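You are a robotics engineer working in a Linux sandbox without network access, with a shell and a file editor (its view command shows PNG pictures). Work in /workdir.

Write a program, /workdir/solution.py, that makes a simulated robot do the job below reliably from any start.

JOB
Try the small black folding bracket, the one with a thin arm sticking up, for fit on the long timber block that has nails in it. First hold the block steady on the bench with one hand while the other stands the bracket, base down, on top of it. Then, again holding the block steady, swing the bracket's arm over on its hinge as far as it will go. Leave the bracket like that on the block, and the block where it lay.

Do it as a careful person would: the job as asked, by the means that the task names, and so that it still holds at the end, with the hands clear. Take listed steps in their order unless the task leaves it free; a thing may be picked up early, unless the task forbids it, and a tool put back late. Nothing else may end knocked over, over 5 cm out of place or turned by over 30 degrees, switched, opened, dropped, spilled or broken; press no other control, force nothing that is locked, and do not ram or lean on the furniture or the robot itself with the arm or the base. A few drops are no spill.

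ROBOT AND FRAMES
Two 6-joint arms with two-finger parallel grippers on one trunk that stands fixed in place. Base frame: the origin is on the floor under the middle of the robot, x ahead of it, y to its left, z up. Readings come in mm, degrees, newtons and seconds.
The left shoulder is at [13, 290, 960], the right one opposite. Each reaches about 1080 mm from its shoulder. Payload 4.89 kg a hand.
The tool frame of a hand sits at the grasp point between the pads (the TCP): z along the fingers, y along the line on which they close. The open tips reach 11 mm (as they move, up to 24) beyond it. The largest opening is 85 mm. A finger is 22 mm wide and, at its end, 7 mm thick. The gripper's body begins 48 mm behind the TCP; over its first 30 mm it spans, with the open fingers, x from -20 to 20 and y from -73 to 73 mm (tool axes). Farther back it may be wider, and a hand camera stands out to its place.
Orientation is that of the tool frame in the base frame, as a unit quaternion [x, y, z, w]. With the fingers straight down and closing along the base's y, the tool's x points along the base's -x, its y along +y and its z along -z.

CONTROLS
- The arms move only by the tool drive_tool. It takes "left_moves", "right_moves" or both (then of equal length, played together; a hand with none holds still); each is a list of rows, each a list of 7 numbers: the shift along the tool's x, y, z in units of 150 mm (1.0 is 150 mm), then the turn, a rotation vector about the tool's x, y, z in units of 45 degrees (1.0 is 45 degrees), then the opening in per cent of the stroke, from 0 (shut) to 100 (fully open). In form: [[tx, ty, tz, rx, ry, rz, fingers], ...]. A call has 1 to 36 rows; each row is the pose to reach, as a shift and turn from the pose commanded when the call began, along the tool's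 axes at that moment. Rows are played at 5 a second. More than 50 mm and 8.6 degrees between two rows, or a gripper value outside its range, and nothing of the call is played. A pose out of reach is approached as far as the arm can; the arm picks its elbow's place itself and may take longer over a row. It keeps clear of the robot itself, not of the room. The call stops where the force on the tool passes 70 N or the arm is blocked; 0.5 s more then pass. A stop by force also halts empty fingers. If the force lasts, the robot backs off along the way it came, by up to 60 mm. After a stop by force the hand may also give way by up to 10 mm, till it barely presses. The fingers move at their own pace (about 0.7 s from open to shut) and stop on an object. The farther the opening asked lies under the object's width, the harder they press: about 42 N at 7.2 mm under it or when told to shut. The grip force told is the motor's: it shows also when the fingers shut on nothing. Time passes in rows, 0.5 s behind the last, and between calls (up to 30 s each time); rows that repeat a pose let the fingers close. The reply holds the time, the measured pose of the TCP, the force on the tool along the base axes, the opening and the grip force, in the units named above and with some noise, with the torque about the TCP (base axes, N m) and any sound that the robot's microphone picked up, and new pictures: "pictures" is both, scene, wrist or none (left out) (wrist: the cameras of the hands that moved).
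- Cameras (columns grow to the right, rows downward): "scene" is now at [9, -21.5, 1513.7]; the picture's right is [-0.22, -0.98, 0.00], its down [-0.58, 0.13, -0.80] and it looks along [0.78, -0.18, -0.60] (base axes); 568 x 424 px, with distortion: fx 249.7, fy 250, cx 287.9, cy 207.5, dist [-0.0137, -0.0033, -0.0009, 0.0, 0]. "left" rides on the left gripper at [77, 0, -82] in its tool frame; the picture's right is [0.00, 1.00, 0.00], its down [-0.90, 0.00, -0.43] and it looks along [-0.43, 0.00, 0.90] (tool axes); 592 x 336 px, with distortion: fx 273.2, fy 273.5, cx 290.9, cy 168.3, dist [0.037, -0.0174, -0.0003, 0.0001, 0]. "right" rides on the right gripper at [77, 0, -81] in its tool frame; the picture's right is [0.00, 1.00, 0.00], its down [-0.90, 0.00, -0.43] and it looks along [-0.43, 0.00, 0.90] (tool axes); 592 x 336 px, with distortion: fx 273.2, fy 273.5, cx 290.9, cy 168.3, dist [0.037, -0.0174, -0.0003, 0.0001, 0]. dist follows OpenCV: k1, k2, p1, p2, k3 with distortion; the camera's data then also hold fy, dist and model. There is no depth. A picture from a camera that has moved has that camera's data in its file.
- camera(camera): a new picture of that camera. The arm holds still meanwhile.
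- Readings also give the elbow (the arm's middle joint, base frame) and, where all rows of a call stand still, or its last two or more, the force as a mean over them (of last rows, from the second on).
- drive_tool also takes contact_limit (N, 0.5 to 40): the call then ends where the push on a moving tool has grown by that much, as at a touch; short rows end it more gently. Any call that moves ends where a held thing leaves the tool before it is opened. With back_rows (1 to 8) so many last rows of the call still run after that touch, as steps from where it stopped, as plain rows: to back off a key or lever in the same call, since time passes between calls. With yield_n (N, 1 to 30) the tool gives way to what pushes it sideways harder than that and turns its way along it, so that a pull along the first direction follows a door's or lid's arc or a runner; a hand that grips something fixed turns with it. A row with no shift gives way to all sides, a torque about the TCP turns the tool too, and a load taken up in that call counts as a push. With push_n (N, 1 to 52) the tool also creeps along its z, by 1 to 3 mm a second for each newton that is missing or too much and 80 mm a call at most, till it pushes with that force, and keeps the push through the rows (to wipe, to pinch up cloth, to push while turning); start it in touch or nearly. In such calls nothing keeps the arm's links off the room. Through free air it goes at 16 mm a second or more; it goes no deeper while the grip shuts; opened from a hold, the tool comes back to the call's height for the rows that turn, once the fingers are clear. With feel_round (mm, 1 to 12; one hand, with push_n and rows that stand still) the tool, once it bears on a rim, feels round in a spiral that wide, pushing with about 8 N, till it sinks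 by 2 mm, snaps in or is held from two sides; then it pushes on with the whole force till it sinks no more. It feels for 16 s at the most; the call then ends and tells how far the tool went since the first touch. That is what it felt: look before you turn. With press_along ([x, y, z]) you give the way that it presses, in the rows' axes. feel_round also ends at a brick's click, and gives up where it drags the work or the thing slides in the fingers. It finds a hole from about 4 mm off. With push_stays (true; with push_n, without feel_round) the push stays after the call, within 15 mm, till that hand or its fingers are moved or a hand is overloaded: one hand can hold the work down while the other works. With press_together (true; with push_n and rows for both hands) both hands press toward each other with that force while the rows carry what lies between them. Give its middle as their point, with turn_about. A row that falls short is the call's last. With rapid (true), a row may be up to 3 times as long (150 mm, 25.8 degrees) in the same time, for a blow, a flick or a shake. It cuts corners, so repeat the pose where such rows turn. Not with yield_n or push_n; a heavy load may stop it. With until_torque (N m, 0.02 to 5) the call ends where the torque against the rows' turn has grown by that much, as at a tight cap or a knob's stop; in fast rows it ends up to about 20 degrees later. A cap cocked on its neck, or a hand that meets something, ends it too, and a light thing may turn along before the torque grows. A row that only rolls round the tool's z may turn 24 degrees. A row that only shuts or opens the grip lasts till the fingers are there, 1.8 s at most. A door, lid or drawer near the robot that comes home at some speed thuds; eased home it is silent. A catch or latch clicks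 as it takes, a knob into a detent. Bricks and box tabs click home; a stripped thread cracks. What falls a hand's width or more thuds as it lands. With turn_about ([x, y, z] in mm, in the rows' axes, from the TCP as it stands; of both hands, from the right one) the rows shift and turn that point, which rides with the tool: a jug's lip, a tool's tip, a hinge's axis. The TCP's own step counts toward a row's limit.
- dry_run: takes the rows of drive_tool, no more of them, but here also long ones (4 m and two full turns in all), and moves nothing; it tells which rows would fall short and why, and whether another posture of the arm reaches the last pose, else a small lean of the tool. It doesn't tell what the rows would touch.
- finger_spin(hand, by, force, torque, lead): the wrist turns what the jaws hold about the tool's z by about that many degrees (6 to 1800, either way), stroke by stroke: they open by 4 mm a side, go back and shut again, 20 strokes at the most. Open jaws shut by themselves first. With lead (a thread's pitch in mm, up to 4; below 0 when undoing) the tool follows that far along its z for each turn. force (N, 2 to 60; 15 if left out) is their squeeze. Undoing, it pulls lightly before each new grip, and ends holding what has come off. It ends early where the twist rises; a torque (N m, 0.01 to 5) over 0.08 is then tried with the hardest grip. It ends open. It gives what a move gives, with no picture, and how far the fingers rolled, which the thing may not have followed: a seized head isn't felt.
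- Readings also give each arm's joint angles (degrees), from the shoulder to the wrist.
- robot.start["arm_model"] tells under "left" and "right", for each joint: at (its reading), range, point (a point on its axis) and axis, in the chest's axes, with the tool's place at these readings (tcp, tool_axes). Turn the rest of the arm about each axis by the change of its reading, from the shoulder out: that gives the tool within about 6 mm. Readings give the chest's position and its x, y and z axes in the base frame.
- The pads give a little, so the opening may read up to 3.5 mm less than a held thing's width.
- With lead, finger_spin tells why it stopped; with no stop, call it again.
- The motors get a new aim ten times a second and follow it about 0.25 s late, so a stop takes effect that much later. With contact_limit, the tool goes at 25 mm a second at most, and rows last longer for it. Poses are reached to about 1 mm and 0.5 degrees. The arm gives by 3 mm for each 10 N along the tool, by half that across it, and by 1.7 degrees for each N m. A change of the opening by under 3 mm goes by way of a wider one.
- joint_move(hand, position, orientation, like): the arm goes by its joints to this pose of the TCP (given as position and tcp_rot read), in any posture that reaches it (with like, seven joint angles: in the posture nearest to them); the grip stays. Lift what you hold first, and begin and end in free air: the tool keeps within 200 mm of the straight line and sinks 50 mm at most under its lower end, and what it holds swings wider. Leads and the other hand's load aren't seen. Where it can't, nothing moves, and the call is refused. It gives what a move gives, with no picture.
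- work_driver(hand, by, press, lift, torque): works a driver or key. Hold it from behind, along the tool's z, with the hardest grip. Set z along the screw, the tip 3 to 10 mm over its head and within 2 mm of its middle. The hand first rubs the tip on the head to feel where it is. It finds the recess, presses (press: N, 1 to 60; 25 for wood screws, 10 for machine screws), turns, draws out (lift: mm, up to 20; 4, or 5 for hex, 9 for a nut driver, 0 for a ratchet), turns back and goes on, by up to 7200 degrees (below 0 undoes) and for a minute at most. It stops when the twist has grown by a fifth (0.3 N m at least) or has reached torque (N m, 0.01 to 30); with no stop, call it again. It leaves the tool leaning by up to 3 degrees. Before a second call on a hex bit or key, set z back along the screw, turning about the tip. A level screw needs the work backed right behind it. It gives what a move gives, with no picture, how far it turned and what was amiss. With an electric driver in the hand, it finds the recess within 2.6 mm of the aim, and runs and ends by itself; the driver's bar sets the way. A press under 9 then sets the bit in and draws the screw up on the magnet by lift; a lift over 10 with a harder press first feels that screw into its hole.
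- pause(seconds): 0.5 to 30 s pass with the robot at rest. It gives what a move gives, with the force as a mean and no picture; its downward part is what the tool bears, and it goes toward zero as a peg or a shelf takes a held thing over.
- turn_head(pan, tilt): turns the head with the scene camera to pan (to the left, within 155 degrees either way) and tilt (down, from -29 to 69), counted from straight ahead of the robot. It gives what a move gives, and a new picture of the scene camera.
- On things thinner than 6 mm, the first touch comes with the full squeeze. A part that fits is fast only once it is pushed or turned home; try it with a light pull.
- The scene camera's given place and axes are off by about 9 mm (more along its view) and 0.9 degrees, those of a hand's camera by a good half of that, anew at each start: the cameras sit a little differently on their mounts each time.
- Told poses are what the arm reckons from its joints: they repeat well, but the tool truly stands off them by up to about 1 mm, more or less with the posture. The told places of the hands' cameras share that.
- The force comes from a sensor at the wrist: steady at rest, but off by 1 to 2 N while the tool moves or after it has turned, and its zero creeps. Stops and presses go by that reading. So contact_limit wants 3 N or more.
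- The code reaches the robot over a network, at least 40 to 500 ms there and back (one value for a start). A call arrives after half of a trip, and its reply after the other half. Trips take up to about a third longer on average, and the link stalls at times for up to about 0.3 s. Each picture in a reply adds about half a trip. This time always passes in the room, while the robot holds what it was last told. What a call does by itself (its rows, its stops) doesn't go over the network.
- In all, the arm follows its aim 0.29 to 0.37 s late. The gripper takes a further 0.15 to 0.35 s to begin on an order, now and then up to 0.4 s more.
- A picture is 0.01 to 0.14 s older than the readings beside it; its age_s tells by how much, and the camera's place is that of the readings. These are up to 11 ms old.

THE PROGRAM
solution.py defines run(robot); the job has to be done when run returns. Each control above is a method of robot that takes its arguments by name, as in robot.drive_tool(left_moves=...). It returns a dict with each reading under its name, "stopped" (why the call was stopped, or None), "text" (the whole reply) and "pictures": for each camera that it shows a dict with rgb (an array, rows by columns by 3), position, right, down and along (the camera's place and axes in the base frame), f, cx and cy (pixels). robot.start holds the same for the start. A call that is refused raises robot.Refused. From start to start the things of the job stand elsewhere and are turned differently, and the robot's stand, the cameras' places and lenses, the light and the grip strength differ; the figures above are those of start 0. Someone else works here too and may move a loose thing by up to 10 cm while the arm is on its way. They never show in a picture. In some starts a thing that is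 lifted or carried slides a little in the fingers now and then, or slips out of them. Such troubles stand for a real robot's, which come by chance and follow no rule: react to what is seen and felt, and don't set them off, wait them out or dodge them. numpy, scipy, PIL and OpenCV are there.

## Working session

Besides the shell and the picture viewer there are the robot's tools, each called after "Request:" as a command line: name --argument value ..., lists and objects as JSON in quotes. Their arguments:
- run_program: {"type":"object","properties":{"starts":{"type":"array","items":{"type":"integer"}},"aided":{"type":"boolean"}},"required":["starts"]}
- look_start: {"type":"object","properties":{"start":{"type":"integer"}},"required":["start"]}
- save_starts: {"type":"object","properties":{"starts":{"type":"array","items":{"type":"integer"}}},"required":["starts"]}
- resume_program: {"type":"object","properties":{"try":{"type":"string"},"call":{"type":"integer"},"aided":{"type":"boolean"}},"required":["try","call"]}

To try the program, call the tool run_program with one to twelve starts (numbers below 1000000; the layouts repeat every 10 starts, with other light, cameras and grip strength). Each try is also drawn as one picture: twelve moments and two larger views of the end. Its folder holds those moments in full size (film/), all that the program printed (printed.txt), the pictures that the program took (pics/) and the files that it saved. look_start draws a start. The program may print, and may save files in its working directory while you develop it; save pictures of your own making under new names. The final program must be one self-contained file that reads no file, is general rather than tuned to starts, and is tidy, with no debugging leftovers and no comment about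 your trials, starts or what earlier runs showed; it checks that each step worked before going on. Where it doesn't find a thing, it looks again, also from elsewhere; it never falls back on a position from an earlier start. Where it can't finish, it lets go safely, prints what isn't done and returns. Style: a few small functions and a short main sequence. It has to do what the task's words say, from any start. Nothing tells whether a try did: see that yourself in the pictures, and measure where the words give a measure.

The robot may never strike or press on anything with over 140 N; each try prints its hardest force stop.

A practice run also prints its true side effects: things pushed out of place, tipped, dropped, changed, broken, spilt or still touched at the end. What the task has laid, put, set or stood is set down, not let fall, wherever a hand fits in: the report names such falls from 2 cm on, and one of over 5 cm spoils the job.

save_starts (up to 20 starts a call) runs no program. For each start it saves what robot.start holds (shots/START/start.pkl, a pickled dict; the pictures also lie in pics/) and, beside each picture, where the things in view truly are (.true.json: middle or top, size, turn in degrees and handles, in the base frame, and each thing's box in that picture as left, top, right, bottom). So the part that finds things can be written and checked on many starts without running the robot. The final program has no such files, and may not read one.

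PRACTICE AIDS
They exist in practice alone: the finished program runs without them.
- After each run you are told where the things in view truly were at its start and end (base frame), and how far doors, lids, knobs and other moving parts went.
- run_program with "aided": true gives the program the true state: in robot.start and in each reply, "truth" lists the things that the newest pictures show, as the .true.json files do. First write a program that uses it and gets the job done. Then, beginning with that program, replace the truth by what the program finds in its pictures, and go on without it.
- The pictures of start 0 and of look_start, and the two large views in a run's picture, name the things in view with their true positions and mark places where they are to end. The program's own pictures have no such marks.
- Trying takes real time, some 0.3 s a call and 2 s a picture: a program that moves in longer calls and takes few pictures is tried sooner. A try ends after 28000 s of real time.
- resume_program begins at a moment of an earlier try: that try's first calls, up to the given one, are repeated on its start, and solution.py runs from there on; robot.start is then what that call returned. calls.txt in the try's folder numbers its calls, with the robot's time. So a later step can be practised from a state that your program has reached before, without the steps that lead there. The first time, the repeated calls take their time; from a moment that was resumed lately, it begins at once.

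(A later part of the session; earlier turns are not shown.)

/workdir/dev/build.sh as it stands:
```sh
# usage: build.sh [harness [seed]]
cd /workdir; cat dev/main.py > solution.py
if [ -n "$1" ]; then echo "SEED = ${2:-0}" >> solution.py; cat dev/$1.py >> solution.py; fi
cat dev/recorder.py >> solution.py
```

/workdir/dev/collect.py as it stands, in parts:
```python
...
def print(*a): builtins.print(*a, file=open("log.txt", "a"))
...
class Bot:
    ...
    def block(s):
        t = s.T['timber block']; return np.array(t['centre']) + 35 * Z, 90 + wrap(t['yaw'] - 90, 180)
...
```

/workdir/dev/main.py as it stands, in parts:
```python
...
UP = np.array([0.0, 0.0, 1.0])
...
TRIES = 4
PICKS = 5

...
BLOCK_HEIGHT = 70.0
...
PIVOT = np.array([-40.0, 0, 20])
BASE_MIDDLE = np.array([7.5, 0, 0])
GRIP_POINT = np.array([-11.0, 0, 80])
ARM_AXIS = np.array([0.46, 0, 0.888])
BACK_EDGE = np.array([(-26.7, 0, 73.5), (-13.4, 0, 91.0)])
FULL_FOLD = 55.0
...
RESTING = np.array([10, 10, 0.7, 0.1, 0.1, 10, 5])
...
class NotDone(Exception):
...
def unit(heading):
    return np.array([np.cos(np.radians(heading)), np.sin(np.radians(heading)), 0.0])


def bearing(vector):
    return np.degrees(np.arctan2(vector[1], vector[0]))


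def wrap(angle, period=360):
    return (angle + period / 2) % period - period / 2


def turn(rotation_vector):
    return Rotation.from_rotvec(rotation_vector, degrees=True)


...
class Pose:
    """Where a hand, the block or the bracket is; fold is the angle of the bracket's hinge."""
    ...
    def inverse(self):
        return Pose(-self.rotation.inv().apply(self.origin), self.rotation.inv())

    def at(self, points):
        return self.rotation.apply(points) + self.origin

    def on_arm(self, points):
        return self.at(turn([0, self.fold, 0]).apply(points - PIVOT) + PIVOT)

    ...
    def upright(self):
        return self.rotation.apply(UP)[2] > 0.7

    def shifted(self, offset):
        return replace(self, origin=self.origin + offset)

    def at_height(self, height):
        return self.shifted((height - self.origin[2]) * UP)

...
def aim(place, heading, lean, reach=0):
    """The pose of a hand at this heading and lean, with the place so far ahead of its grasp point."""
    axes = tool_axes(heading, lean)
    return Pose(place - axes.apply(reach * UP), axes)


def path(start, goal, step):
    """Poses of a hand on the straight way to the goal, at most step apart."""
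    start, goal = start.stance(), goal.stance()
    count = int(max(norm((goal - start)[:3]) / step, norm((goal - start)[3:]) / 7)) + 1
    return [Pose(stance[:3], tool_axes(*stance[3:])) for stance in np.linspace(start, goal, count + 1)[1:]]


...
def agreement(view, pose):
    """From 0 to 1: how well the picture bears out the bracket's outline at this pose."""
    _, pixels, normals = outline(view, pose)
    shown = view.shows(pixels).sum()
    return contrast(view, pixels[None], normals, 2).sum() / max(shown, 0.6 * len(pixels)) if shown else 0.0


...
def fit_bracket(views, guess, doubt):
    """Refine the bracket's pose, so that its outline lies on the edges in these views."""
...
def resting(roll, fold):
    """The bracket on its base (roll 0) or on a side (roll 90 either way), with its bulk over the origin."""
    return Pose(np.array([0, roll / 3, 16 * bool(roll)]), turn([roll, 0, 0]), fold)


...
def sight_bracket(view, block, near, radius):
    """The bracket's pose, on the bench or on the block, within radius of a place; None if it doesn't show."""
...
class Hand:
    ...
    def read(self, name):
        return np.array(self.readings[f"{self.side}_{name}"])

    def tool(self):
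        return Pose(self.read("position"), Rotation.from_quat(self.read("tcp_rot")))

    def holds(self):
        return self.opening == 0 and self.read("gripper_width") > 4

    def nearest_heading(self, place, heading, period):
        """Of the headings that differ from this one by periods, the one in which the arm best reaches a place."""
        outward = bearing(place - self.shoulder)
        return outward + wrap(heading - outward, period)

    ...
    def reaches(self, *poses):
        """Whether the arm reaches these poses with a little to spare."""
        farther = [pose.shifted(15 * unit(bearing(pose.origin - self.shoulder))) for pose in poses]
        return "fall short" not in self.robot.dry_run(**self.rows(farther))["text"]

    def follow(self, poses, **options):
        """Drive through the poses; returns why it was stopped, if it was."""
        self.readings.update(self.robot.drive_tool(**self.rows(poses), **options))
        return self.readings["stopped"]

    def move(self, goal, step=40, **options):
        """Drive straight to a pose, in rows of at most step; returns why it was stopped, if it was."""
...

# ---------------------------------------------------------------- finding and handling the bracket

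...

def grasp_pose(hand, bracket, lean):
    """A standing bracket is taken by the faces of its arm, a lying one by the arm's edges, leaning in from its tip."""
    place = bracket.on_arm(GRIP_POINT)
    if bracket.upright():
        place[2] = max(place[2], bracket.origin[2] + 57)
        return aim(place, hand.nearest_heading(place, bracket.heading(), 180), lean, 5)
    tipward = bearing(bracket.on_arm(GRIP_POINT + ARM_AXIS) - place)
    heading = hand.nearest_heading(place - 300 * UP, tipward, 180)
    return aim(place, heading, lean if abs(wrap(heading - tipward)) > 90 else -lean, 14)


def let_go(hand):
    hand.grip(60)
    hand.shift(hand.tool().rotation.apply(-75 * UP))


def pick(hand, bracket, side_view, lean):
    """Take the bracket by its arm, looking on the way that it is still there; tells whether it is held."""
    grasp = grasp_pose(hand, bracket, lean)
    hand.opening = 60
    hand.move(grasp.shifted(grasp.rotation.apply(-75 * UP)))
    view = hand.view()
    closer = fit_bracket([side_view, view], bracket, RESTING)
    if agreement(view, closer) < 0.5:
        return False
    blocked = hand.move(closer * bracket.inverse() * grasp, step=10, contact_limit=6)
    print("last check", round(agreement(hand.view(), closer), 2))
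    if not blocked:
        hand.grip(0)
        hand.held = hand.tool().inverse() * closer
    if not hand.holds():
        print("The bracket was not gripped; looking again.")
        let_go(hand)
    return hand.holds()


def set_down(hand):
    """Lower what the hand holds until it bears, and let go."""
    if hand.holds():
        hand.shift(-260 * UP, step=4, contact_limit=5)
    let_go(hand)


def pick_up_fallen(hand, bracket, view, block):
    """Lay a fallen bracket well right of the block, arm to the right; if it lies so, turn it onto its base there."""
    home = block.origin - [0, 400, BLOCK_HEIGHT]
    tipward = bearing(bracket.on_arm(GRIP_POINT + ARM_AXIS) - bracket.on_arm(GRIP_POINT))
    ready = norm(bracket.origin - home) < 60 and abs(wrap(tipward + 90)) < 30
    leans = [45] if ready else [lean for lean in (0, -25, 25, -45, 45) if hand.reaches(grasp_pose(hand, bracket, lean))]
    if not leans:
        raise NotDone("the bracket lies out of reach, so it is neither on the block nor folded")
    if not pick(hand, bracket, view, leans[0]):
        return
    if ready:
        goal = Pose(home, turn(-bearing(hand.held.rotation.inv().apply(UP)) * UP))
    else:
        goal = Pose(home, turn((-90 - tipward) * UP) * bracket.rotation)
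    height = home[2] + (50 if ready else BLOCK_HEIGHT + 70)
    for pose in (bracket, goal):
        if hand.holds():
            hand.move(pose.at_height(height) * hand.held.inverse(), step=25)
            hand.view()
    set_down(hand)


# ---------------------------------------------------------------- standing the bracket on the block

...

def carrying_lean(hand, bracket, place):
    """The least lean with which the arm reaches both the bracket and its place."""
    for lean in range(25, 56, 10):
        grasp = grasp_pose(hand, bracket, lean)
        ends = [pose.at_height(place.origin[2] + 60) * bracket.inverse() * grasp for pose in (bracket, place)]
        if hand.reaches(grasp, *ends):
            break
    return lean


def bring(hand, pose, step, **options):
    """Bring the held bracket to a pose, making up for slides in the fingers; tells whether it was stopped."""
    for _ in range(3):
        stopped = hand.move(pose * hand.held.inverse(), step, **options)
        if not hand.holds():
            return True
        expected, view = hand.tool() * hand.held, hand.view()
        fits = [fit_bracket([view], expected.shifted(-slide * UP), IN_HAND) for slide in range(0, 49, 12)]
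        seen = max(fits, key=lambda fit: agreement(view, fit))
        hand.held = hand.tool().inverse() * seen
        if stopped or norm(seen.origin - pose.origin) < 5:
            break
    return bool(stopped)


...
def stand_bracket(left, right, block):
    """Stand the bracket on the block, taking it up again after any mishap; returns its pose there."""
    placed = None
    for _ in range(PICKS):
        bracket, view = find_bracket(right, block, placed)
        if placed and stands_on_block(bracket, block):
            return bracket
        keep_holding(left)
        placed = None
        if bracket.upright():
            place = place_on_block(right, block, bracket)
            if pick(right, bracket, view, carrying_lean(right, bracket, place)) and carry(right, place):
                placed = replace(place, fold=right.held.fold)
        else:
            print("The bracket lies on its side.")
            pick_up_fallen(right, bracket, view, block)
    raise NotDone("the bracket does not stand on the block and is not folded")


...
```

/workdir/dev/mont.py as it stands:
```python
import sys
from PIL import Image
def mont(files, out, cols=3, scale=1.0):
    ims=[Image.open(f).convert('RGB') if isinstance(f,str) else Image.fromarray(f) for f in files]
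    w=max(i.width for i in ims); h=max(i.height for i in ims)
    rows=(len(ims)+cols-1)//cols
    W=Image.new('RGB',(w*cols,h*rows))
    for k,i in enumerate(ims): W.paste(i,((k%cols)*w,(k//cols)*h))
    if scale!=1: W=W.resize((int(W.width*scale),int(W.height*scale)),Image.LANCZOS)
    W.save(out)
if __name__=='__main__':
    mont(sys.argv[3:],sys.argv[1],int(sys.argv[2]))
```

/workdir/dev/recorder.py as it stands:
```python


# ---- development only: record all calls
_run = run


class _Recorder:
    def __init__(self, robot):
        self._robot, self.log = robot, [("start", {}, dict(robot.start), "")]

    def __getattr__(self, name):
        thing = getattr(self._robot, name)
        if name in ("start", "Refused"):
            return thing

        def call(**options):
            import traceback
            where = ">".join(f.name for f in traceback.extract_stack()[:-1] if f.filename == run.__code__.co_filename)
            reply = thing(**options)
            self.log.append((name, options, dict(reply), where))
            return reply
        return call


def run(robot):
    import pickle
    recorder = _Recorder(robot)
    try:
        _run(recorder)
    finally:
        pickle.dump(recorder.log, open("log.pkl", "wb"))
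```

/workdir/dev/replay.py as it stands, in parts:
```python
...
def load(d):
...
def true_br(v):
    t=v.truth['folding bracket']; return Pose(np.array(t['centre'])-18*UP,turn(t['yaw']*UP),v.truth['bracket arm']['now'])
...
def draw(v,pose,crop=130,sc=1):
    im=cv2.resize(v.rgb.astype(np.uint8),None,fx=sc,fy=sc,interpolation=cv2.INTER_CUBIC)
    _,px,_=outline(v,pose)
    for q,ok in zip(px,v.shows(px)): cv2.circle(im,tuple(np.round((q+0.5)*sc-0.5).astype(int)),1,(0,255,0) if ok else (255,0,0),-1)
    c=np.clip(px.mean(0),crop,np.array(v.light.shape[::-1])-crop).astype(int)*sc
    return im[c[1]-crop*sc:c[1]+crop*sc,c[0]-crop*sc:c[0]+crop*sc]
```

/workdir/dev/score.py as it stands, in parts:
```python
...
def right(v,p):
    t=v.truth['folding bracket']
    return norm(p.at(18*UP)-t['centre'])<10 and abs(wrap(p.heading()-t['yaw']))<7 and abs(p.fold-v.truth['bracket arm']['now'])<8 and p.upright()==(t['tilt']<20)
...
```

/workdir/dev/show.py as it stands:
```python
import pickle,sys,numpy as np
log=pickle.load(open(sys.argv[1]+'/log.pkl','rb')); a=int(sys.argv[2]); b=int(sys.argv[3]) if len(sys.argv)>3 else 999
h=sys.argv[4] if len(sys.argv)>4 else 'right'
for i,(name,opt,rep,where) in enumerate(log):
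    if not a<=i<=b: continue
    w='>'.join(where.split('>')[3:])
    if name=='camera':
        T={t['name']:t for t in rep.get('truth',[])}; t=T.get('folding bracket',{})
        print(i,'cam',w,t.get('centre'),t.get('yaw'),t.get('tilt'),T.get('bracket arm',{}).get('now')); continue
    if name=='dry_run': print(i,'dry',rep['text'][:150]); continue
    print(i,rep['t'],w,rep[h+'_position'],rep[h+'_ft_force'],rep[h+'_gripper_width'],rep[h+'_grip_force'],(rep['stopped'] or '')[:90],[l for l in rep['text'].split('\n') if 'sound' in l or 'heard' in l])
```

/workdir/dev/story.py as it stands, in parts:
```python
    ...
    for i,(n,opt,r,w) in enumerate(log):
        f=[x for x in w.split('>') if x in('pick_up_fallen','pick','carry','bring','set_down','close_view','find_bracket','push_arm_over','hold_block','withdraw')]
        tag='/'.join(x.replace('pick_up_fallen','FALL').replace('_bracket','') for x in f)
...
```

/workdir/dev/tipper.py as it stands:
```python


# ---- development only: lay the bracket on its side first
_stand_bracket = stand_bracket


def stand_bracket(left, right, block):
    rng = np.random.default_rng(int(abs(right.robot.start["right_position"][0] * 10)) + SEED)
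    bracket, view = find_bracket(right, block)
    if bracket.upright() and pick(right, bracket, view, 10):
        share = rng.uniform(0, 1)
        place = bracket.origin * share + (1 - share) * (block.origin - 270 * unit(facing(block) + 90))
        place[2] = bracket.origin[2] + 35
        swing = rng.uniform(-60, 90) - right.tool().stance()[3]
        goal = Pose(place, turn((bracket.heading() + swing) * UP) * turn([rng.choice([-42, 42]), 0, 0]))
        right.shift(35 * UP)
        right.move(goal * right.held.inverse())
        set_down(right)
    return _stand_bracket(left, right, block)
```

Request:
run_program --starts '[0,115]' --aided true

```text
start 0: the program ran to its end; ended at 197 s after 102 calls; force stops 0; side effects: none; picture: runs/016_start0/film.png
truly, at the start (base frame, mm): timber block middle [642.0, 71.0, 975.0], turned -73.0 degrees; folding bracket middle [637.0, -175.0, 958.0], turned 112.0 degrees; bracket arm middle [645.0, -195.0, 995.0], turned to 0.0 degrees (shut 0.0, open 55.0); started nail middle [613.0, 167.0, 1017.0], slid to 0.0 (shut 0.0, open 28.0); beech dowel middle [639.0, 81.0, 1010.0], slid to 0.0 (shut 0.0, open 25.0); rusty nail middle [668.0, -15.0, 998.0], slid to 0.0 (shut 0.0, open 30.0)
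truly, at the end (base frame, mm): timber block middle [642.0, 71.0, 975.0], turned -73.0 degrees; folding bracket middle [658.0, 40.0, 1028.0], turned -118.0 degrees; bracket arm middle [658.0, 40.0, 1035.0], turned to 55.0 degrees (shut 0.0, open 55.0); started nail middle [613.0, 167.0, 1017.0], slid to 0.0 (shut 0.0, open 28.0); beech dowel middle [639.0, 81.0, 1010.0], slid to 0.0 (shut 0.0, open 25.0); rusty nail middle [668.0, -15.0, 998.0], slid to 0.0 (shut 0.0, open 30.0); orange flat screwdriver middle [880.0, 48.0, 953.0], turned -86.0 degrees; broad plastic scraper middle [876.0, 248.0, 942.0], turned -87.0 degrees; shaft handwheel middle [1000.0, 97.0, 1019.0], turned to -0.0 degrees (shut 0.0, open 360.0)
truly, parts that move: bracket arm turns from 0 (shut) to 55 (open) degrees: 0 at the start, 0 to 55 on the way, 55 at the end; started nail slides from 0 (shut) to 28 (open) mm: 0 at the start, 0 to 0 on the way, 0 at the end; beech dowel slides from 0 (shut) to 25 (open) mm: 0 at the start, 0 to 0 on the way, 0 at the end; rusty nail slides from 0 (shut) to 30 (open) mm: 0 at the start, 0 to 0 on the way, 0 at the end; shaft handwheel turns from 0 (shut) to 360 (open) degrees: -0 at the start, -0 to -0 on the way, -0 at the end; gearbox cover slides from -1 (shut) to 1 (open) mm: 0 at the start, 0 to 0 on the way, 0 at the end; filler pipe turns from 0 (shut) to 180 (open) degrees: 0 at the start, 0 to 0 on the way, 0 at the end; hex cover bolt turns from 0 (shut) to 180 (open) degrees: 0 at the start, 0 to 0 on the way, 0 at the end
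last check 0.79
The bracket lies on its side.
last check 0.25
The bracket lies on its side.
last check 0.65
last check 0.91
short [0.2 0.8 0. ]

start 115: the program ran to its end; ended at 381 s after 73 calls; force stops 0; side effects: fold bracket tipped; fold bracket on the floor; picture: runs/016_start115/film.png
truly, at the start (base frame, mm): timber block middle [633.0, 191.0, 975.0], turned 91.0 degrees; folding bracket middle [557.0, -285.0, 958.0], turned 69.0 degrees; bracket arm middle [549.0, -306.0, 995.0], turned to 0.0 degrees (shut 0.0, open 55.0); started nail middle [634.0, 91.0, 1017.0], slid to 0.0 (shut 0.0, open 28.0); beech dowel middle [633.0, 181.0, 1010.0], slid to 0.0 (shut 0.0, open 25.0)
truly, at the end (base frame, mm): timber block middle [633.0, 191.0, 975.0], turned 90.0 degrees; rusty nail middle [633.0, 281.0, 998.0], slid to 0.0 (shut 0.0, open 30.0); beech dowel middle [633.0, 181.0, 1010.0], slid to 0.0 (shut 0.0, open 25.0); started nail middle [634.0, 91.0, 1017.0], slid to 0.0 (shut 0.0, open 28.0); broad plastic scraper middle [826.0, 247.0, 942.0], turned -87.0 degrees; orange flat screwdriver middle [830.0, 48.0, 953.0], turned -86.0 degrees; shaft handwheel middle [950.0, 97.0, 1019.0], turned to -0.0 degrees (shut 0.0, open 360.0); microfibre cloth middle [953.0, 497.0, 943.0], its own corners [[788.0, 666.0, 944.0], [785.0, 343.0, 943.0], [1108.0, 334.0, 944.0], [1111.0, 658.0, 943.0]], 100% lying open; socket cap screw middle [898.0, -246.0, 1037.0], turned to 0.0 degrees (shut 0.0, open 360.0)
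truly, parts that move: bracket arm turns from 0 (shut) to 55 (open) degrees: 0 at the start, 0 to 15.9 on the way, 15.9 at the end; started nail slides from 0 (shut) to 28 (open) mm: 0 at the start, 0 to 0 on the way, 0 at the end; beech dowel slides from 0 (shut) to 25 (open) mm: 0 at the start, 0 to 0 on the way, 0 at the end; rusty nail slides from 0 (shut) to 30 (open) mm: 0 at the start, 0 to 0 on the way, 0 at the end; socket cap screw turns from 0 (shut) to 360 (open) degrees: 0 at the start, 0 to 0 on the way, 0 at the end; shaft handwheel turns from 0 (shut) to 360 (open) degrees: -0 at the start, -0 to -0 on the way, -0 at the end; hex cover bolt turns from 0 (shut) to 180 (open) degrees: 0 at the start, 0 to 0 on the way, 0 at the end; split pin slides from 0 (shut) to 26 (open) mm: -0 at the start, -0 to -0 on the way, -0 at the end
last check 0.78
The bracket lies on its side.
last check 0.33
Not done: the bracket is not to be seen, so it is neither on the block nor folded
```

```bash
cd /workdir && python dev/story.py '016_*' | cut -c1-2000
```

```text
016_start0 20 find [637,-175,958]y112 t0 f0.0 | 27 grip 7.9 | 34 find [702,-215,956]y-157 t90 f1.4 | 46 grip 24.0 | 48 FALL [702,-217,1079]y-155 t90 f1.0 | 50 FALL [651,-345,1079]y-149 t90 f1.0 | 56 find [651,-345,956]y-149 t90 f1.0 | 63 grip 24.5 | 65 FALL [653,-346,981]y-149 t78 f0.8 | 67 FALL [651,-332,1008]y-122 t12 f-0.0 | 72 find [656,-334,958]y-122 t0 f2.6 | 80 grip 7.9 | 82 carry/bring [656,-334,1086]y-123 t3 f-0.0 | 84 carry/bring [656,38,1087]y-118 t0 f-0.0 | 86 carry/bring [658,39,1040]y-118 t1 f-0.0 | 88 carry/bring [657,39,1028]y-118 t0 f1.0 | 92 find/close_view [658,39,1028]y-118 t0 f1.0 | 99 find/close_view [658,40,1028]y-118 t0 f55.0
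016_start115 20 find [557,-285,958]y69 t0 f0.0 | 27 grip 8.1 | 34 find [578,-139,956]y84 t90 f0.3 | 52 grip 23.7 | 53 FALL STOP 5 (right hand): the held thing left the tool; the comma | 54 FALL [189,-302,19]y-30 t80 f15.9 | 58 find [188,-303,16]y-31 t90 f15.9
```

```bash
cd /workdir && python dev/show.py runs/016_start115 48 54 | cut -c1-250; python dev/show.py runs/016_start0 44 50 | cut -c1-200; python - <<'E'
import sys; sys.path.insert(0,'/workdir/dev')
from replay import *
ims=[]
for d,I in (('016_start115',(49,51)),('016_start0',(45,48,62,67))):
    V,b=load(d); ims+= [V[i].rgb.astype(np.uint8) for i in I if i in V]
mont(ims,'/workdir/m0.png',3,0.8)
E
```

```text
48 200.2 stand_bracket>pick_up_fallen>pick>move>follow [516.3, -141.7, 1045.1] [-1.8, 2.3, -4.7] 51.2 0.0  []
49 cam stand_bracket>pick_up_fallen>pick>view [578.0, -139.0, 956.0] 84.0 90 0.3
50 204.5 stand_bracket>pick_up_fallen>pick>move>follow [515.2, -140.9, 970.7] [-0.5, 0.3, 0.4] 51.2 0.0  []
51 cam stand_bracket>pick_up_fallen>pick>view [578.0, -139.0, 956.0] 84.0 90 0.3
52 207.4 stand_bracket>pick_up_fallen>pick>grip>follow [515.4, -140.6, 971.1] [-1.1, -0.1, -0.2] 23.7 20.7  []
53 209.3 stand_bracket>pick_up_fallen>move>follow [515.1, -140.7, 1064.8] [-0.4, 0.0, 0.4] 0.0 16.6 stopped in row 5 (right hand): the held thing left the tool; the commanded pose is now the ['heard: thud']
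54 cam stand_bracket>pick_up_fallen>view [189.0, -302.0, 19.0] -30.0 80 15.9
44 83.6 stand_bracket>pick_up_fallen>pick>move>follow [734.5, -266.6, 970.3] [0.5, -0.6, 1.3] 51.1 0.0  []
45 cam stand_bracket>pick_up_fallen>pick>view [702.0, -215.0, 956.0] -157.0 90 1.4
46 86.2 stand_bracket>pick_up_fallen>pick>grip>follow [734.8, -267.0, 970.8] [0.5, -0.3, 2.9] 24.0 41.5  []
47 88.2 stand_bracket>pick_up_fallen>move>follow [734.2, -267.7, 1093.9] [0.1, 0.3, -2.3] 24.0 41.6  []
48 cam stand_bracket>pick_up_fallen>view [702.0, -217.0, 1079.0] -155.0 90 1.0
49 90.4 stand_bracket>pick_up_fallen>move>follow [689.1, -391.9, 1093.6] [-0.1, -0.3, -2.2] 24.0 41.9  []
50 cam stand_bracket>pick_up_fallen>view [651.0, -345.0, 1079.0] -149.0 90 1.0
```

View /workdir/m0.png

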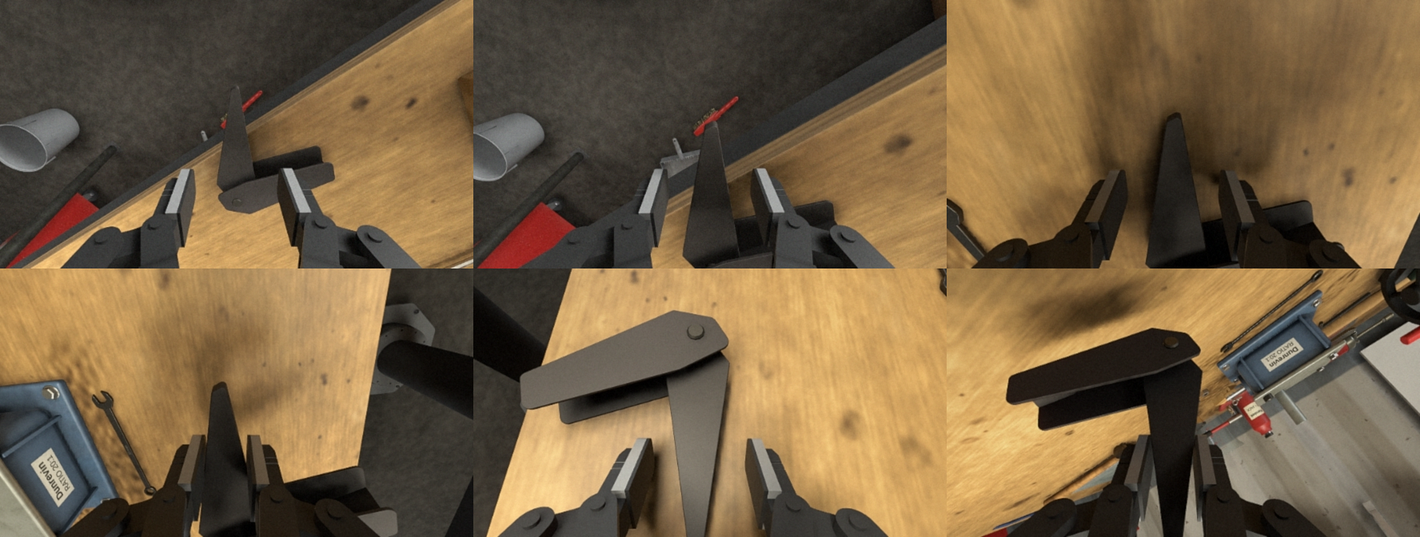

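```bash
cd /workdir && python - <<'E'
s=open('dev/main.py').read()
def rep(a,b,n=1):
    global s
    assert s.count(a)==n,(a,s.count(a))
    s=s.replace(a,b)
def between(a,b,new):
    global s
    i=s.index(a); j=s.index(b,i); s=s[:i]+new+s[j:]
rep('''GRIP_POINT = np.array([-11.0, 0, 80])
ARM_AXIS = np.array([0.46, 0, 0.888])
''','''BASE_GRIP, ARM_GRIP, ARM_TIP = np.array([(30.0, 0, 12), (-11, 0, 80), (9, 0, 116)])
''')
rep('''# ---------------------------------------------------------------- finding and handling the bracket''','''# ---------------------------------------------------------------- finding and gripping the bracket''')
between('def grasp_pose','def let_go','')
between('def pick(','def set_down','''def pick(hand, bracket, side_view, grasp):
    """Take the bracket with this grasp, looking on the way that it is still there; tells whether it is held."""
    hand.opening = 60
    hand.move(grasp.shifted(grasp.rotation.apply(-75 * UP)))
    view = hand.view()
    closer = fit_bracket([side_view, view], bracket, RESTING)
    print("pre check", round(agreement(view, closer), 2))
    if agreement(view, closer) > 0.45:
        blocked = hand.move(closer * bracket.inverse() * grasp, step=10, contact_limit=6)
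        gone = bracket.upright() and agreement(hand.view(), closer) < 0.4
        if not blocked and not gone:
            hand.grip(0)
            hand.held = hand.tool().inverse() * closer
    if not hand.holds():
        print("The bracket was not gripped; looking again.")
        let_go(hand)
    return hand.holds()


''')
between('def pick_up_fallen','# ---------------------------------------------------------------- standing','''# ---------------------------------------------------------------- righting a fallen bracket

def arm_heading(bracket):
    return bearing(bracket.on_arm(ARM_TIP) - bracket.on_arm(ARM_GRIP))


def fetch(hand, bracket, view, goal, lift):
    """Take the lying bracket by its base and lay it at the goal."""
    heading = hand.nearest_heading(bracket.origin, bracket.heading(), 180)
    grasps = (aim(bracket.at(BASE_GRIP), heading, lean, 13) for lean in (0, 20, 40))
    grasp = next(filter(hand.reaches, grasps), None)
    if not grasp:
        raise NotDone("the bracket lies out of reach, so it is neither on the block nor folded")
    if pick(hand, bracket, view, grasp):
        for pose in (bracket, goal):
            if hand.holds():
                hand.move(pose.at_height(goal.origin[2] + lift) * hand.held.inverse(), step=25)
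                hand.view()
        set_down(hand)


def tip_up(hand, bracket, view):
    """Take the lying bracket by its arm and turn it upright, about the edge of its base that is on the bench."""
    if pick(hand, bracket, view, aim(bracket.on_arm(ARM_GRIP), arm_heading(bracket), -45, 16)):
        start = hand.tool()
        bracket = start * hand.held
        edge, axis = bracket.origin - HALF_WIDTH * UP, np.cross(bracket.rotation.apply(UP), UP)
        hand.follow([Pose(edge, turn(angle * axis)) * start.shifted(-edge) for angle in range(5, 91, 5)],
                    contact_limit=15)
        hand.view()
        let_go(hand)


def right_bracket(hand, bracket, view, block):
    """Tip the bracket up if there is room for the hand to swing; else lay it where there is, right of the block."""
    print("The bracket lies on its side.")
    room, swing = block.origin - [0, 400, BLOCK_HEIGHT - HALF_WIDTH], wrap(-80 - arm_heading(bracket))
    if norm(bracket.origin - room) < 60 and abs(swing) < 30:
        tip_up(hand, bracket, view)
    else:
        beside_block = bracket.origin[1] < block.origin[1] - 240
        fetch(hand, bracket, view, Pose(room, turn(swing * UP) * bracket.rotation), 25 if beside_block else 130)


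''')
rep('''BASE_MIDDLE = np''','''HALF_WIDTH = 16.0
BASE_MIDDLE = np''')
rep('16 * bool(roll)','HALF_WIDTH * bool(roll)')
between('def carrying_lean','def bring','''def carrying_grasp(hand, bracket, place):
    """The grasp on the arm's faces that has the least lean with which the hand also reaches the place."""
    grip = bracket.on_arm(ARM_GRIP)
    grip[2] = max(grip[2], bracket.origin[2] + 57)
    for lean in range(25, 56, 10):
        grasp = aim(grip, hand.nearest_heading(bracket.origin, bracket.heading(), 180), lean, 5)
        lifted = [pose.at_height(place.origin[2] + 60) * bracket.inverse() * grasp for pose in (bracket, place)]
        if hand.reaches(grasp, *lifted):
            break
    return grasp


''')
rep('carrying_lean(right','carrying_grasp(right')
rep('''            print("The bracket lies on its side.")
            pick_up_fallen(right, bracket, view, block)''','''            right_bracket(right, bracket, view, block)''')
open('dev/main.py','w').write(s)
t=open('dev/tipper.py').read()
t=t.replace("pick(right, bracket, view, 10)","pick(right, bracket, view, aim(bracket.on_arm(ARM_GRIP), right.nearest_heading(bracket.origin, bracket.heading(), 180), 10, 5))")
open('dev/tipper.py','w').write(t)
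E
sed -i "s/'pick_up_fallen',/'fetch','tip_up',/" dev/story.py; sh dev/build.sh tipper 0; python -c "import solution"
```

```text
(no output)
```

Request:
run_program --starts '[115,113,112]' --aided true

```text
start 115: the program ran to its end; ended at 494 s after 92 calls; force stops 0; side effects: fold bracket tipped; picture: runs/017_start115/film.png
truly, at the start (base frame, mm): timber block middle [633.0, 191.0, 975.0], turned 91.0 degrees; folding bracket middle [557.0, -285.0, 958.0], turned 69.0 degrees; bracket arm middle [549.0, -306.0, 995.0], turned to 0.0 degrees (shut 0.0, open 55.0); started nail middle [634.0, 91.0, 1017.0], slid to 0.0 (shut 0.0, open 28.0); beech dowel middle [633.0, 181.0, 1010.0], slid to 0.0 (shut 0.0, open 25.0)
truly, at the end (base frame, mm): timber block middle [633.0, 191.0, 975.0], turned 91.0 degrees; folding bracket middle [579.0, -138.0, 956.0], turned 84.0 degrees; bracket arm middle [540.0, -156.0, 956.0], turned to 0.4 degrees (shut 0.0, open 55.0); rusty nail middle [632.0, 281.0, 998.0], slid to 0.0 (shut 0.0, open 30.0); beech dowel middle [633.0, 181.0, 1010.0], slid to 0.0 (shut 0.0, open 25.0); started nail middle [634.0, 91.0, 1017.0], slid to 0.0 (shut 0.0, open 28.0); broad plastic scraper middle [826.0, 247.0, 942.0], turned -87.0 degrees; orange flat screwdriver middle [830.0, 48.0, 953.0], turned -86.0 degrees; shaft handwheel middle [950.0, 97.0, 1019.0], turned to -0.0 degrees (shut 0.0, open 360.0); microfibre cloth middle [953.0, 497.0, 943.0], its own corners [[788.0, 666.0, 944.0], [785.0, 343.0, 943.0], [1108.0, 334.0, 944.0], [1111.0, 658.0, 943.0]], 100% lying open; socket cap screw middle [898.0, -246.0, 1037.0], turned to 0.0 degrees (shut 0.0, open 360.0)
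truly, parts that move: bracket arm turns from 0 (shut) to 55 (open) degrees: 0 at the start, 0 to 0.5 on the way, 0.4 at the end; started nail slides from 0 (shut) to 28 (open) mm: 0 at the start, 0 to 0 on the way, 0 at the end; beech dowel slides from 0 (shut) to 25 (open) mm: 0 at the start, 0 to 0 on the way, 0 at the end; rusty nail slides from 0 (shut) to 30 (open) mm: 0 at the start, 0 to 0 on the way, 0 at the end; socket cap screw turns from 0 (shut) to 360 (open) degrees: 0 at the start, 0 to 0 on the way, 0 at the end; shaft handwheel turns from 0 (shut) to 360 (open) degrees: -0 at the start, -0 to -0 on the way, -0 at the end; hex cover bolt turns from 0 (shut) to 180 (open) degrees: 0 at the start, 0 to 0 on the way, 0 at the end; split pin slides from 0 (shut) to 26 (open) mm: -0 at the start, -0 to -0 on the way, -0 at the end
pre check 0.73
The bracket lies on its side.
pre check 0.34
The bracket was not gripped; looking again.
The bracket lies on its side.
pre check 0.35
The bracket was not gripped; looking again.
The bracket lies on its side.
pre check 0.36
The bracket was not gripped; looking again.
The bracket lies on its side.
pre check 0.35
The bracket was not gripped; looking again.
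The bracket lies on its side.
pre check 0.35
The bracket was not gripped; looking again.
Not done: the bracket does not stand on the block and is not folded

start 113: the program ran to its end; ended at 185 s after 68 calls; force stops 0; side effects: none; picture: runs/017_start113/film.png
truly, at the start (base frame, mm): timber block middle [745.0, 36.0, 975.0], turned 91.0 degrees; folding bracket middle [653.0, -283.0, 958.0], turned 32.0 degrees; bracket arm middle [635.0, -295.0, 995.0], turned to 0.0 degrees (shut 0.0, open 55.0); beech dowel middle [745.0, 26.0, 1010.0], slid to 0.0 (shut 0.0, open 25.0); started nail middle [746.0, -64.0, 1017.0], slid to 0.0 (shut 0.0, open 28.0); rusty nail middle [744.0, 126.0, 998.0], slid to 0.0 (shut 0.0, open 30.0)
truly, at the end (base frame, mm): timber block middle [745.0, 36.0, 975.0], turned 91.0 degrees; folding bracket middle [741.0, -24.0, 1028.0], turned 46.0 degrees; bracket arm middle [741.0, -25.0, 1035.0], turned to 55.0 degrees (shut 0.0, open 55.0); rusty nail middle [744.0, 126.0, 998.0], slid to 0.0 (shut 0.0, open 30.0); beech dowel middle [745.0, 26.0, 1010.0], slid to 0.0 (shut 0.0, open 25.0); started nail middle [746.0, -64.0, 1017.0], slid to 0.0 (shut 0.0, open 28.0); broad plastic scraper middle [876.0, 198.0, 942.0], turned -87.0 degrees; orange flat screwdriver middle [880.0, -2.0, 953.0], turned -86.0 degrees; shaft handwheel middle [1000.0, 47.0, 1019.0], turned to -0.0 degrees (shut 0.0, open 360.0); hex cover bolt middle [946.0, -182.0, 1037.0], turned to 0.0 degrees (shut 0.0, open 180.0)
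truly, parts that move: bracket arm turns from 0 (shut) to 55 (open) degrees: 0 at the start, 0 to 55 on the way, 55 at the end; beech dowel slides from 0 (shut) to 25 (open) mm: 0 at the start, 0 to 0 on the way, 0 at the end; started nail slides from 0 (shut) to 28 (open) mm: 0 at the start, 0 to 0 on the way, 0 at the end; rusty nail slides from 0 (shut) to 30 (open) mm: 0 at the start, 0 to 0 on the way, 0 at the end; shaft handwheel turns from 0 (shut) to 360 (open) degrees: -0 at the start, -0 to -0 on the way, -0 at the end; hex cover bolt turns from 0 (shut) to 180 (open) degrees: 0 at the start, 0 to 0 on the way, 0 at the end; gearbox cover slides from -1 (shut) to 1 (open) mm: 0 at the start, 0 to 0 on the way, 0 at the end; filler pipe turns from 0 (shut) to 180 (open) degrees: 0 at the start, 0 to 0 on the way, 0 at the end
pre check 0.84
pre check 0.82
short [-0.7 -1.4 -0.7]

start 112: the program ran to its end; ended at 180 s after 92 calls; force stops 0; side effects: none; picture: runs/017_start112/film.png
truly, at the start (base frame, mm): timber block middle [636.0, 166.0, 975.0], turned 101.0 degrees; folding bracket middle [703.0, -189.0, 958.0], turned -56.0 degrees; bracket arm middle [690.0, -171.0, 995.0], turned to 0.0 degrees (shut 0.0, open 55.0); beech dowel middle [638.0, 156.0, 1010.0], slid to 0.0 (shut 0.0, open 25.0); started nail middle [654.0, 68.0, 1017.0], slid to 0.0 (shut 0.0, open 28.0); rusty nail middle [619.0, 254.0, 998.0], slid to 0.0 (shut 0.0, open 30.0)
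truly, at the end (base frame, mm): timber block middle [636.0, 166.0, 975.0], turned 100.0 degrees; folding bracket middle [651.0, 117.0, 1028.0], turned -124.0 degrees; bracket arm middle [652.0, 117.0, 1035.0], turned to 55.0 degrees (shut 0.0, open 55.0); rusty nail middle [620.0, 255.0, 998.0], slid to 0.0 (shut 0.0, open 30.0); beech dowel middle [638.0, 156.0, 1010.0], slid to 0.0 (shut 0.0, open 25.0); started nail middle [655.0, 68.0, 1017.0], slid to 0.0 (shut 0.0, open 28.0); broad plastic scraper middle [826.0, 248.0, 942.0], turned -87.0 degrees; orange flat screwdriver middle [830.0, 48.0, 953.0], turned -86.0 degrees; shaft handwheel middle [950.0, 97.0, 1019.0], turned to -0.0 degrees (shut 0.0, open 360.0); socket cap screw middle [898.0, -246.0, 1037.0], turned to 0.0 degrees (shut 0.0, open 360.0)
truly, parts that move: bracket arm turns from 0 (shut) to 55 (open) degrees: 0 at the start, 0 to 55 on the way, 55 at the end; beech dowel slides from 0 (shut) to 25 (open) mm: 0 at the start, 0 to 0 on the way, 0 at the end; started nail slides from 0 (shut) to 28 (open) mm: 0 at the start, 0 to 0 on the way, 0 at the end; rusty nail slides from 0 (shut) to 30 (open) mm: 0 at the start, 0 to 0 on the way, 0 at the end; socket cap screw turns from 0 (shut) to 360 (open) degrees: 0 at the start, 0 to 0 on the way, 0 at the end; shaft handwheel turns from 0 (shut) to 360 (open) degrees: -0 at the start, -0 to -0 on the way, -0 at the end; gearbox cover slides from -1 (shut) to 1 (open) mm: 0 at the start, 0 to 0 on the way, 0 at the end; filler pipe turns from 0 (shut) to 180 (open) degrees: 0 at the start, 0 to 0 on the way, 0 at the end
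pre check 0.75
The bracket lies on its side.
pre check 0.73
The bracket lies on its side.
pre check 0.77
pre check 0.88
short [1.1 0.7 0.8]
```

```bash
cd /workdir && python dev/story.py '017_*' | cut -c1-2000
```

```text
Traceback (most recent call last):
  File "/workdir/dev/story.py", line 6, in <module>
    tag='/'.join(x.replace('fetch','tip_up','FALL').replace('_bracket','') for x in f)
  File "/workdir/dev/story.py", line 6, in <genexpr>
    tag='/'.join(x.replace('fetch','tip_up','FALL').replace('_bracket','') for x in f)
                 ~~~~~~~~~^^^^^^^^^^^^^^^^^^^^^^^^^
TypeError: 'str' object cannot be interpreted as an integer
```

```bash
cd /workdir && sed -i "s/x.replace('fetch','tip_up','FALL')/x/" dev/story.py && python dev/story.py '017_*' | cut -c1-1100; python - <<'E'
import sys; sys.path.insert(0,'/workdir/dev')
from replay import *
V,b=load('017_start115'); I=[i for i in V if 'pick' in V[i].where and i>34][:1]; side=V[max(i for i in V if i<I[0])]
p=sight_bracket(side,b,np.array([578,-139,950.]),150); print(p.origin,p.heading(),p.fold,p.upright(),agreement(side,p))
q=fit_bracket([side,V[I[0]]],p,RESTING); print(q.origin,q.heading(),q.fold)
mont([draw(side,p,160),draw(V[I[0]],q,160)],'/workdir/m0.png',2,1.3)
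E
```

```text
017_start112 20 find [703,-189,958]y-56 t0 f0.0 | 27 grip 7.9 | 34 find [701,-151,956]y4 t90 f0.7 | 41 grip 26.8 | 43 fetch [702,-153,979]y6 t89 f0.8 | 45 fetch [646,-246,980]y-139 t89 f0.8 | 50 find [647,-245,956]y-139 t90 f0.8 | 56 grip 23.6 | 58 tip_up [627,-220,958]y-140 t1 f2.4 | 62 find [627,-220,958]y-140 t0 f2.4 | 70 grip 7.9 | 72 carry/bring [628,-220,1086]y-140 t2 f-0.0 | 74 carry/bring [651,118,1087]y-124 t1 f-0.0 | 76 carry/bring [650,117,1039]y-124 t1 f-0.0 | 78 carry/bring [650,117,1028]y-124 t0 f0.8 | 82 find/close_view [651,117,1028]y-124 t0 f0.9 | 89 find/close_view [651,117,1028]y-124 t0 f55.0
017_start113 20 find [653,-283,958]y32 t0 f0.0 | 27 grip 7.9 | 29  SHORT | 32 set_down SHORT | 34 find [714,-255,958]y-42 t0 f12.2 | 42 grip 7.9 | 44 carry/bring [714,-254,1083]y-42 t5 f6.9 | 46 carry/bring [714,-256,1087]y-42 t2 f5.0 | 48 carry/bring [739,-24,1082]y46 t5 f-0.0 | 50 carry/bring [742,-25,1088]y46 t1 f-0.0 | 52 carry/bring [741,-25,1041]y46 t0 f-0.0 | 54 carry/bring [741,-24,1028]y46 t0 f0.0 | 58 find/close_view [741,-24,1028]y46 t0 f0.1 | 65 find/close_view [741,-24,1028]y46 t0 f55.0
017_start115 20 find [557,-285,958]y69 t0 f0.0 | 27 grip 8.1 | 34 find [579,-138,956]y84 t90 f0.4
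[ 596.12871929 -139.0467465   955.62649065] 83.72956675899972 0.8267122215019563 False 0.8170030500505354
[ 596.03281828 -139.3589119   955.73271815] 84.00968234194383 1.1431388843363983
```

View /workdir/m0.png

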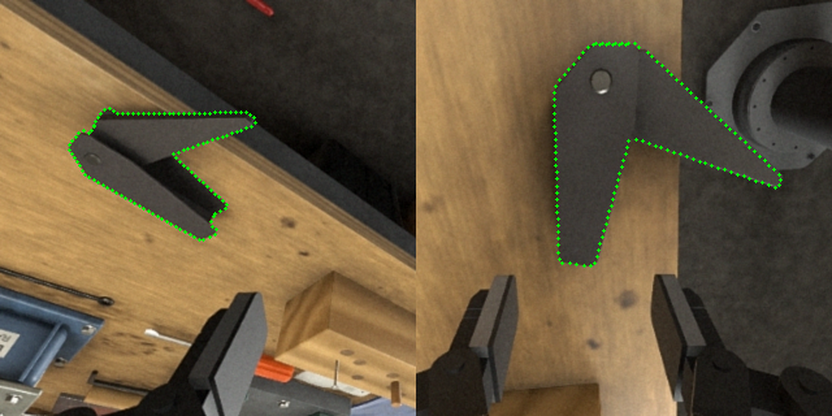

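```bash
cd /workdir && cat > dev/moved.py <<'E'
import sys,copy; sys.path.insert(0,'/workdir/dev')
from replay import *
rng=np.random.default_rng(0); R={}
for d in ('012_start102','012_start104','012_start106','012_start108','012_start111','012_start113','012_start115','012_start117'):
    V,b=load(d); side,pre,last=V[22],V[24],V[26]; p0=fit_bracket([side],true_br(side),RESTING)
    for size in (0,10,20,30,50,80):
        for k in range(1 if size==0 else 4):
            off=size*unit(rng.uniform(0,360)); s=copy.copy(side); s.told=dict(side.told,position=side.told['position']+off)
            q=fit_bracket([s,pre],p0.shifted(off),RESTING); R.setdefault(size,[]).append((agreement(pre,q),agreement(last,q),norm(q.origin-p0.origin)))
for k,v in R.items(): print(k,np.round(np.percentile(v,[0,50,90,100],axis=0).T,2).tolist())
E
OMP_NUM_THREADS=1 python dev/moved.py
```

```text
0 [[0.62, 0.81, 0.86, 0.88], [0.66, 0.78, 0.87, 0.88], [0.33, 0.85, 1.65, 1.9]]
10 [[0.03, 0.52, 0.67, 0.71], [0.02, 0.42, 0.71, 0.77], [8.3, 9.93, 10.34, 10.7]]
20 [[0.02, 0.06, 0.26, 0.51], [0.02, 0.07, 0.13, 0.38], [19.24, 19.95, 20.39, 21.28]]
30 [[0.02, 0.07, 0.46, 0.55], [0.02, 0.09, 0.34, 0.59], [28.75, 30.03, 30.61, 30.84]]
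50 [[0.01, 0.02, 0.09, 0.13], [0.0, 0.01, 0.1, 0.14], [49.35, 50.09, 50.31, 50.55]]
80 [[0.01, 0.01, 0.07, 0.19], [0.0, 0.01, 0.05, 0.35], [78.76, 79.98, 80.15, 80.83]]
```

```bash
cd /workdir && python - <<'E'
s=open('dev/main.py').read()
i=s.index('def pick('); j=s.index('def set_down')
s=s[:i]+'''def pick(hand, bracket, side_view, grasp):
    """Take the bracket with this grasp, looking on the way that it is still there; tells whether it is held."""
    least = 0.42 if bracket.upright() else 0.15
    hand.opening = 60
    hand.move(grasp.shifted(grasp.rotation.apply(-75 * UP)))
    view = hand.view()
    closer = fit_bracket([side_view, view], bracket, RESTING)
    if agreement(view, closer) > least:
        blocked = hand.move(closer * bracket.inverse() * grasp, step=10, contact_limit=6)
        if not blocked and agreement(hand.view(), closer) > least:
            hand.grip(0)
            hand.held = hand.tool().inverse() * closer
    if not hand.holds():
        print("The bracket was not gripped; looking again.")
        let_go(hand)
    return hand.holds()


'''+s[j:]
open('dev/main.py','w').write(s)
E
sed -i 's/^PICKS = 5/PICKS = 8/' dev/main.py; sh dev/build.sh tipper 0; python -c "import solution"
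```

```text
(no output)
```

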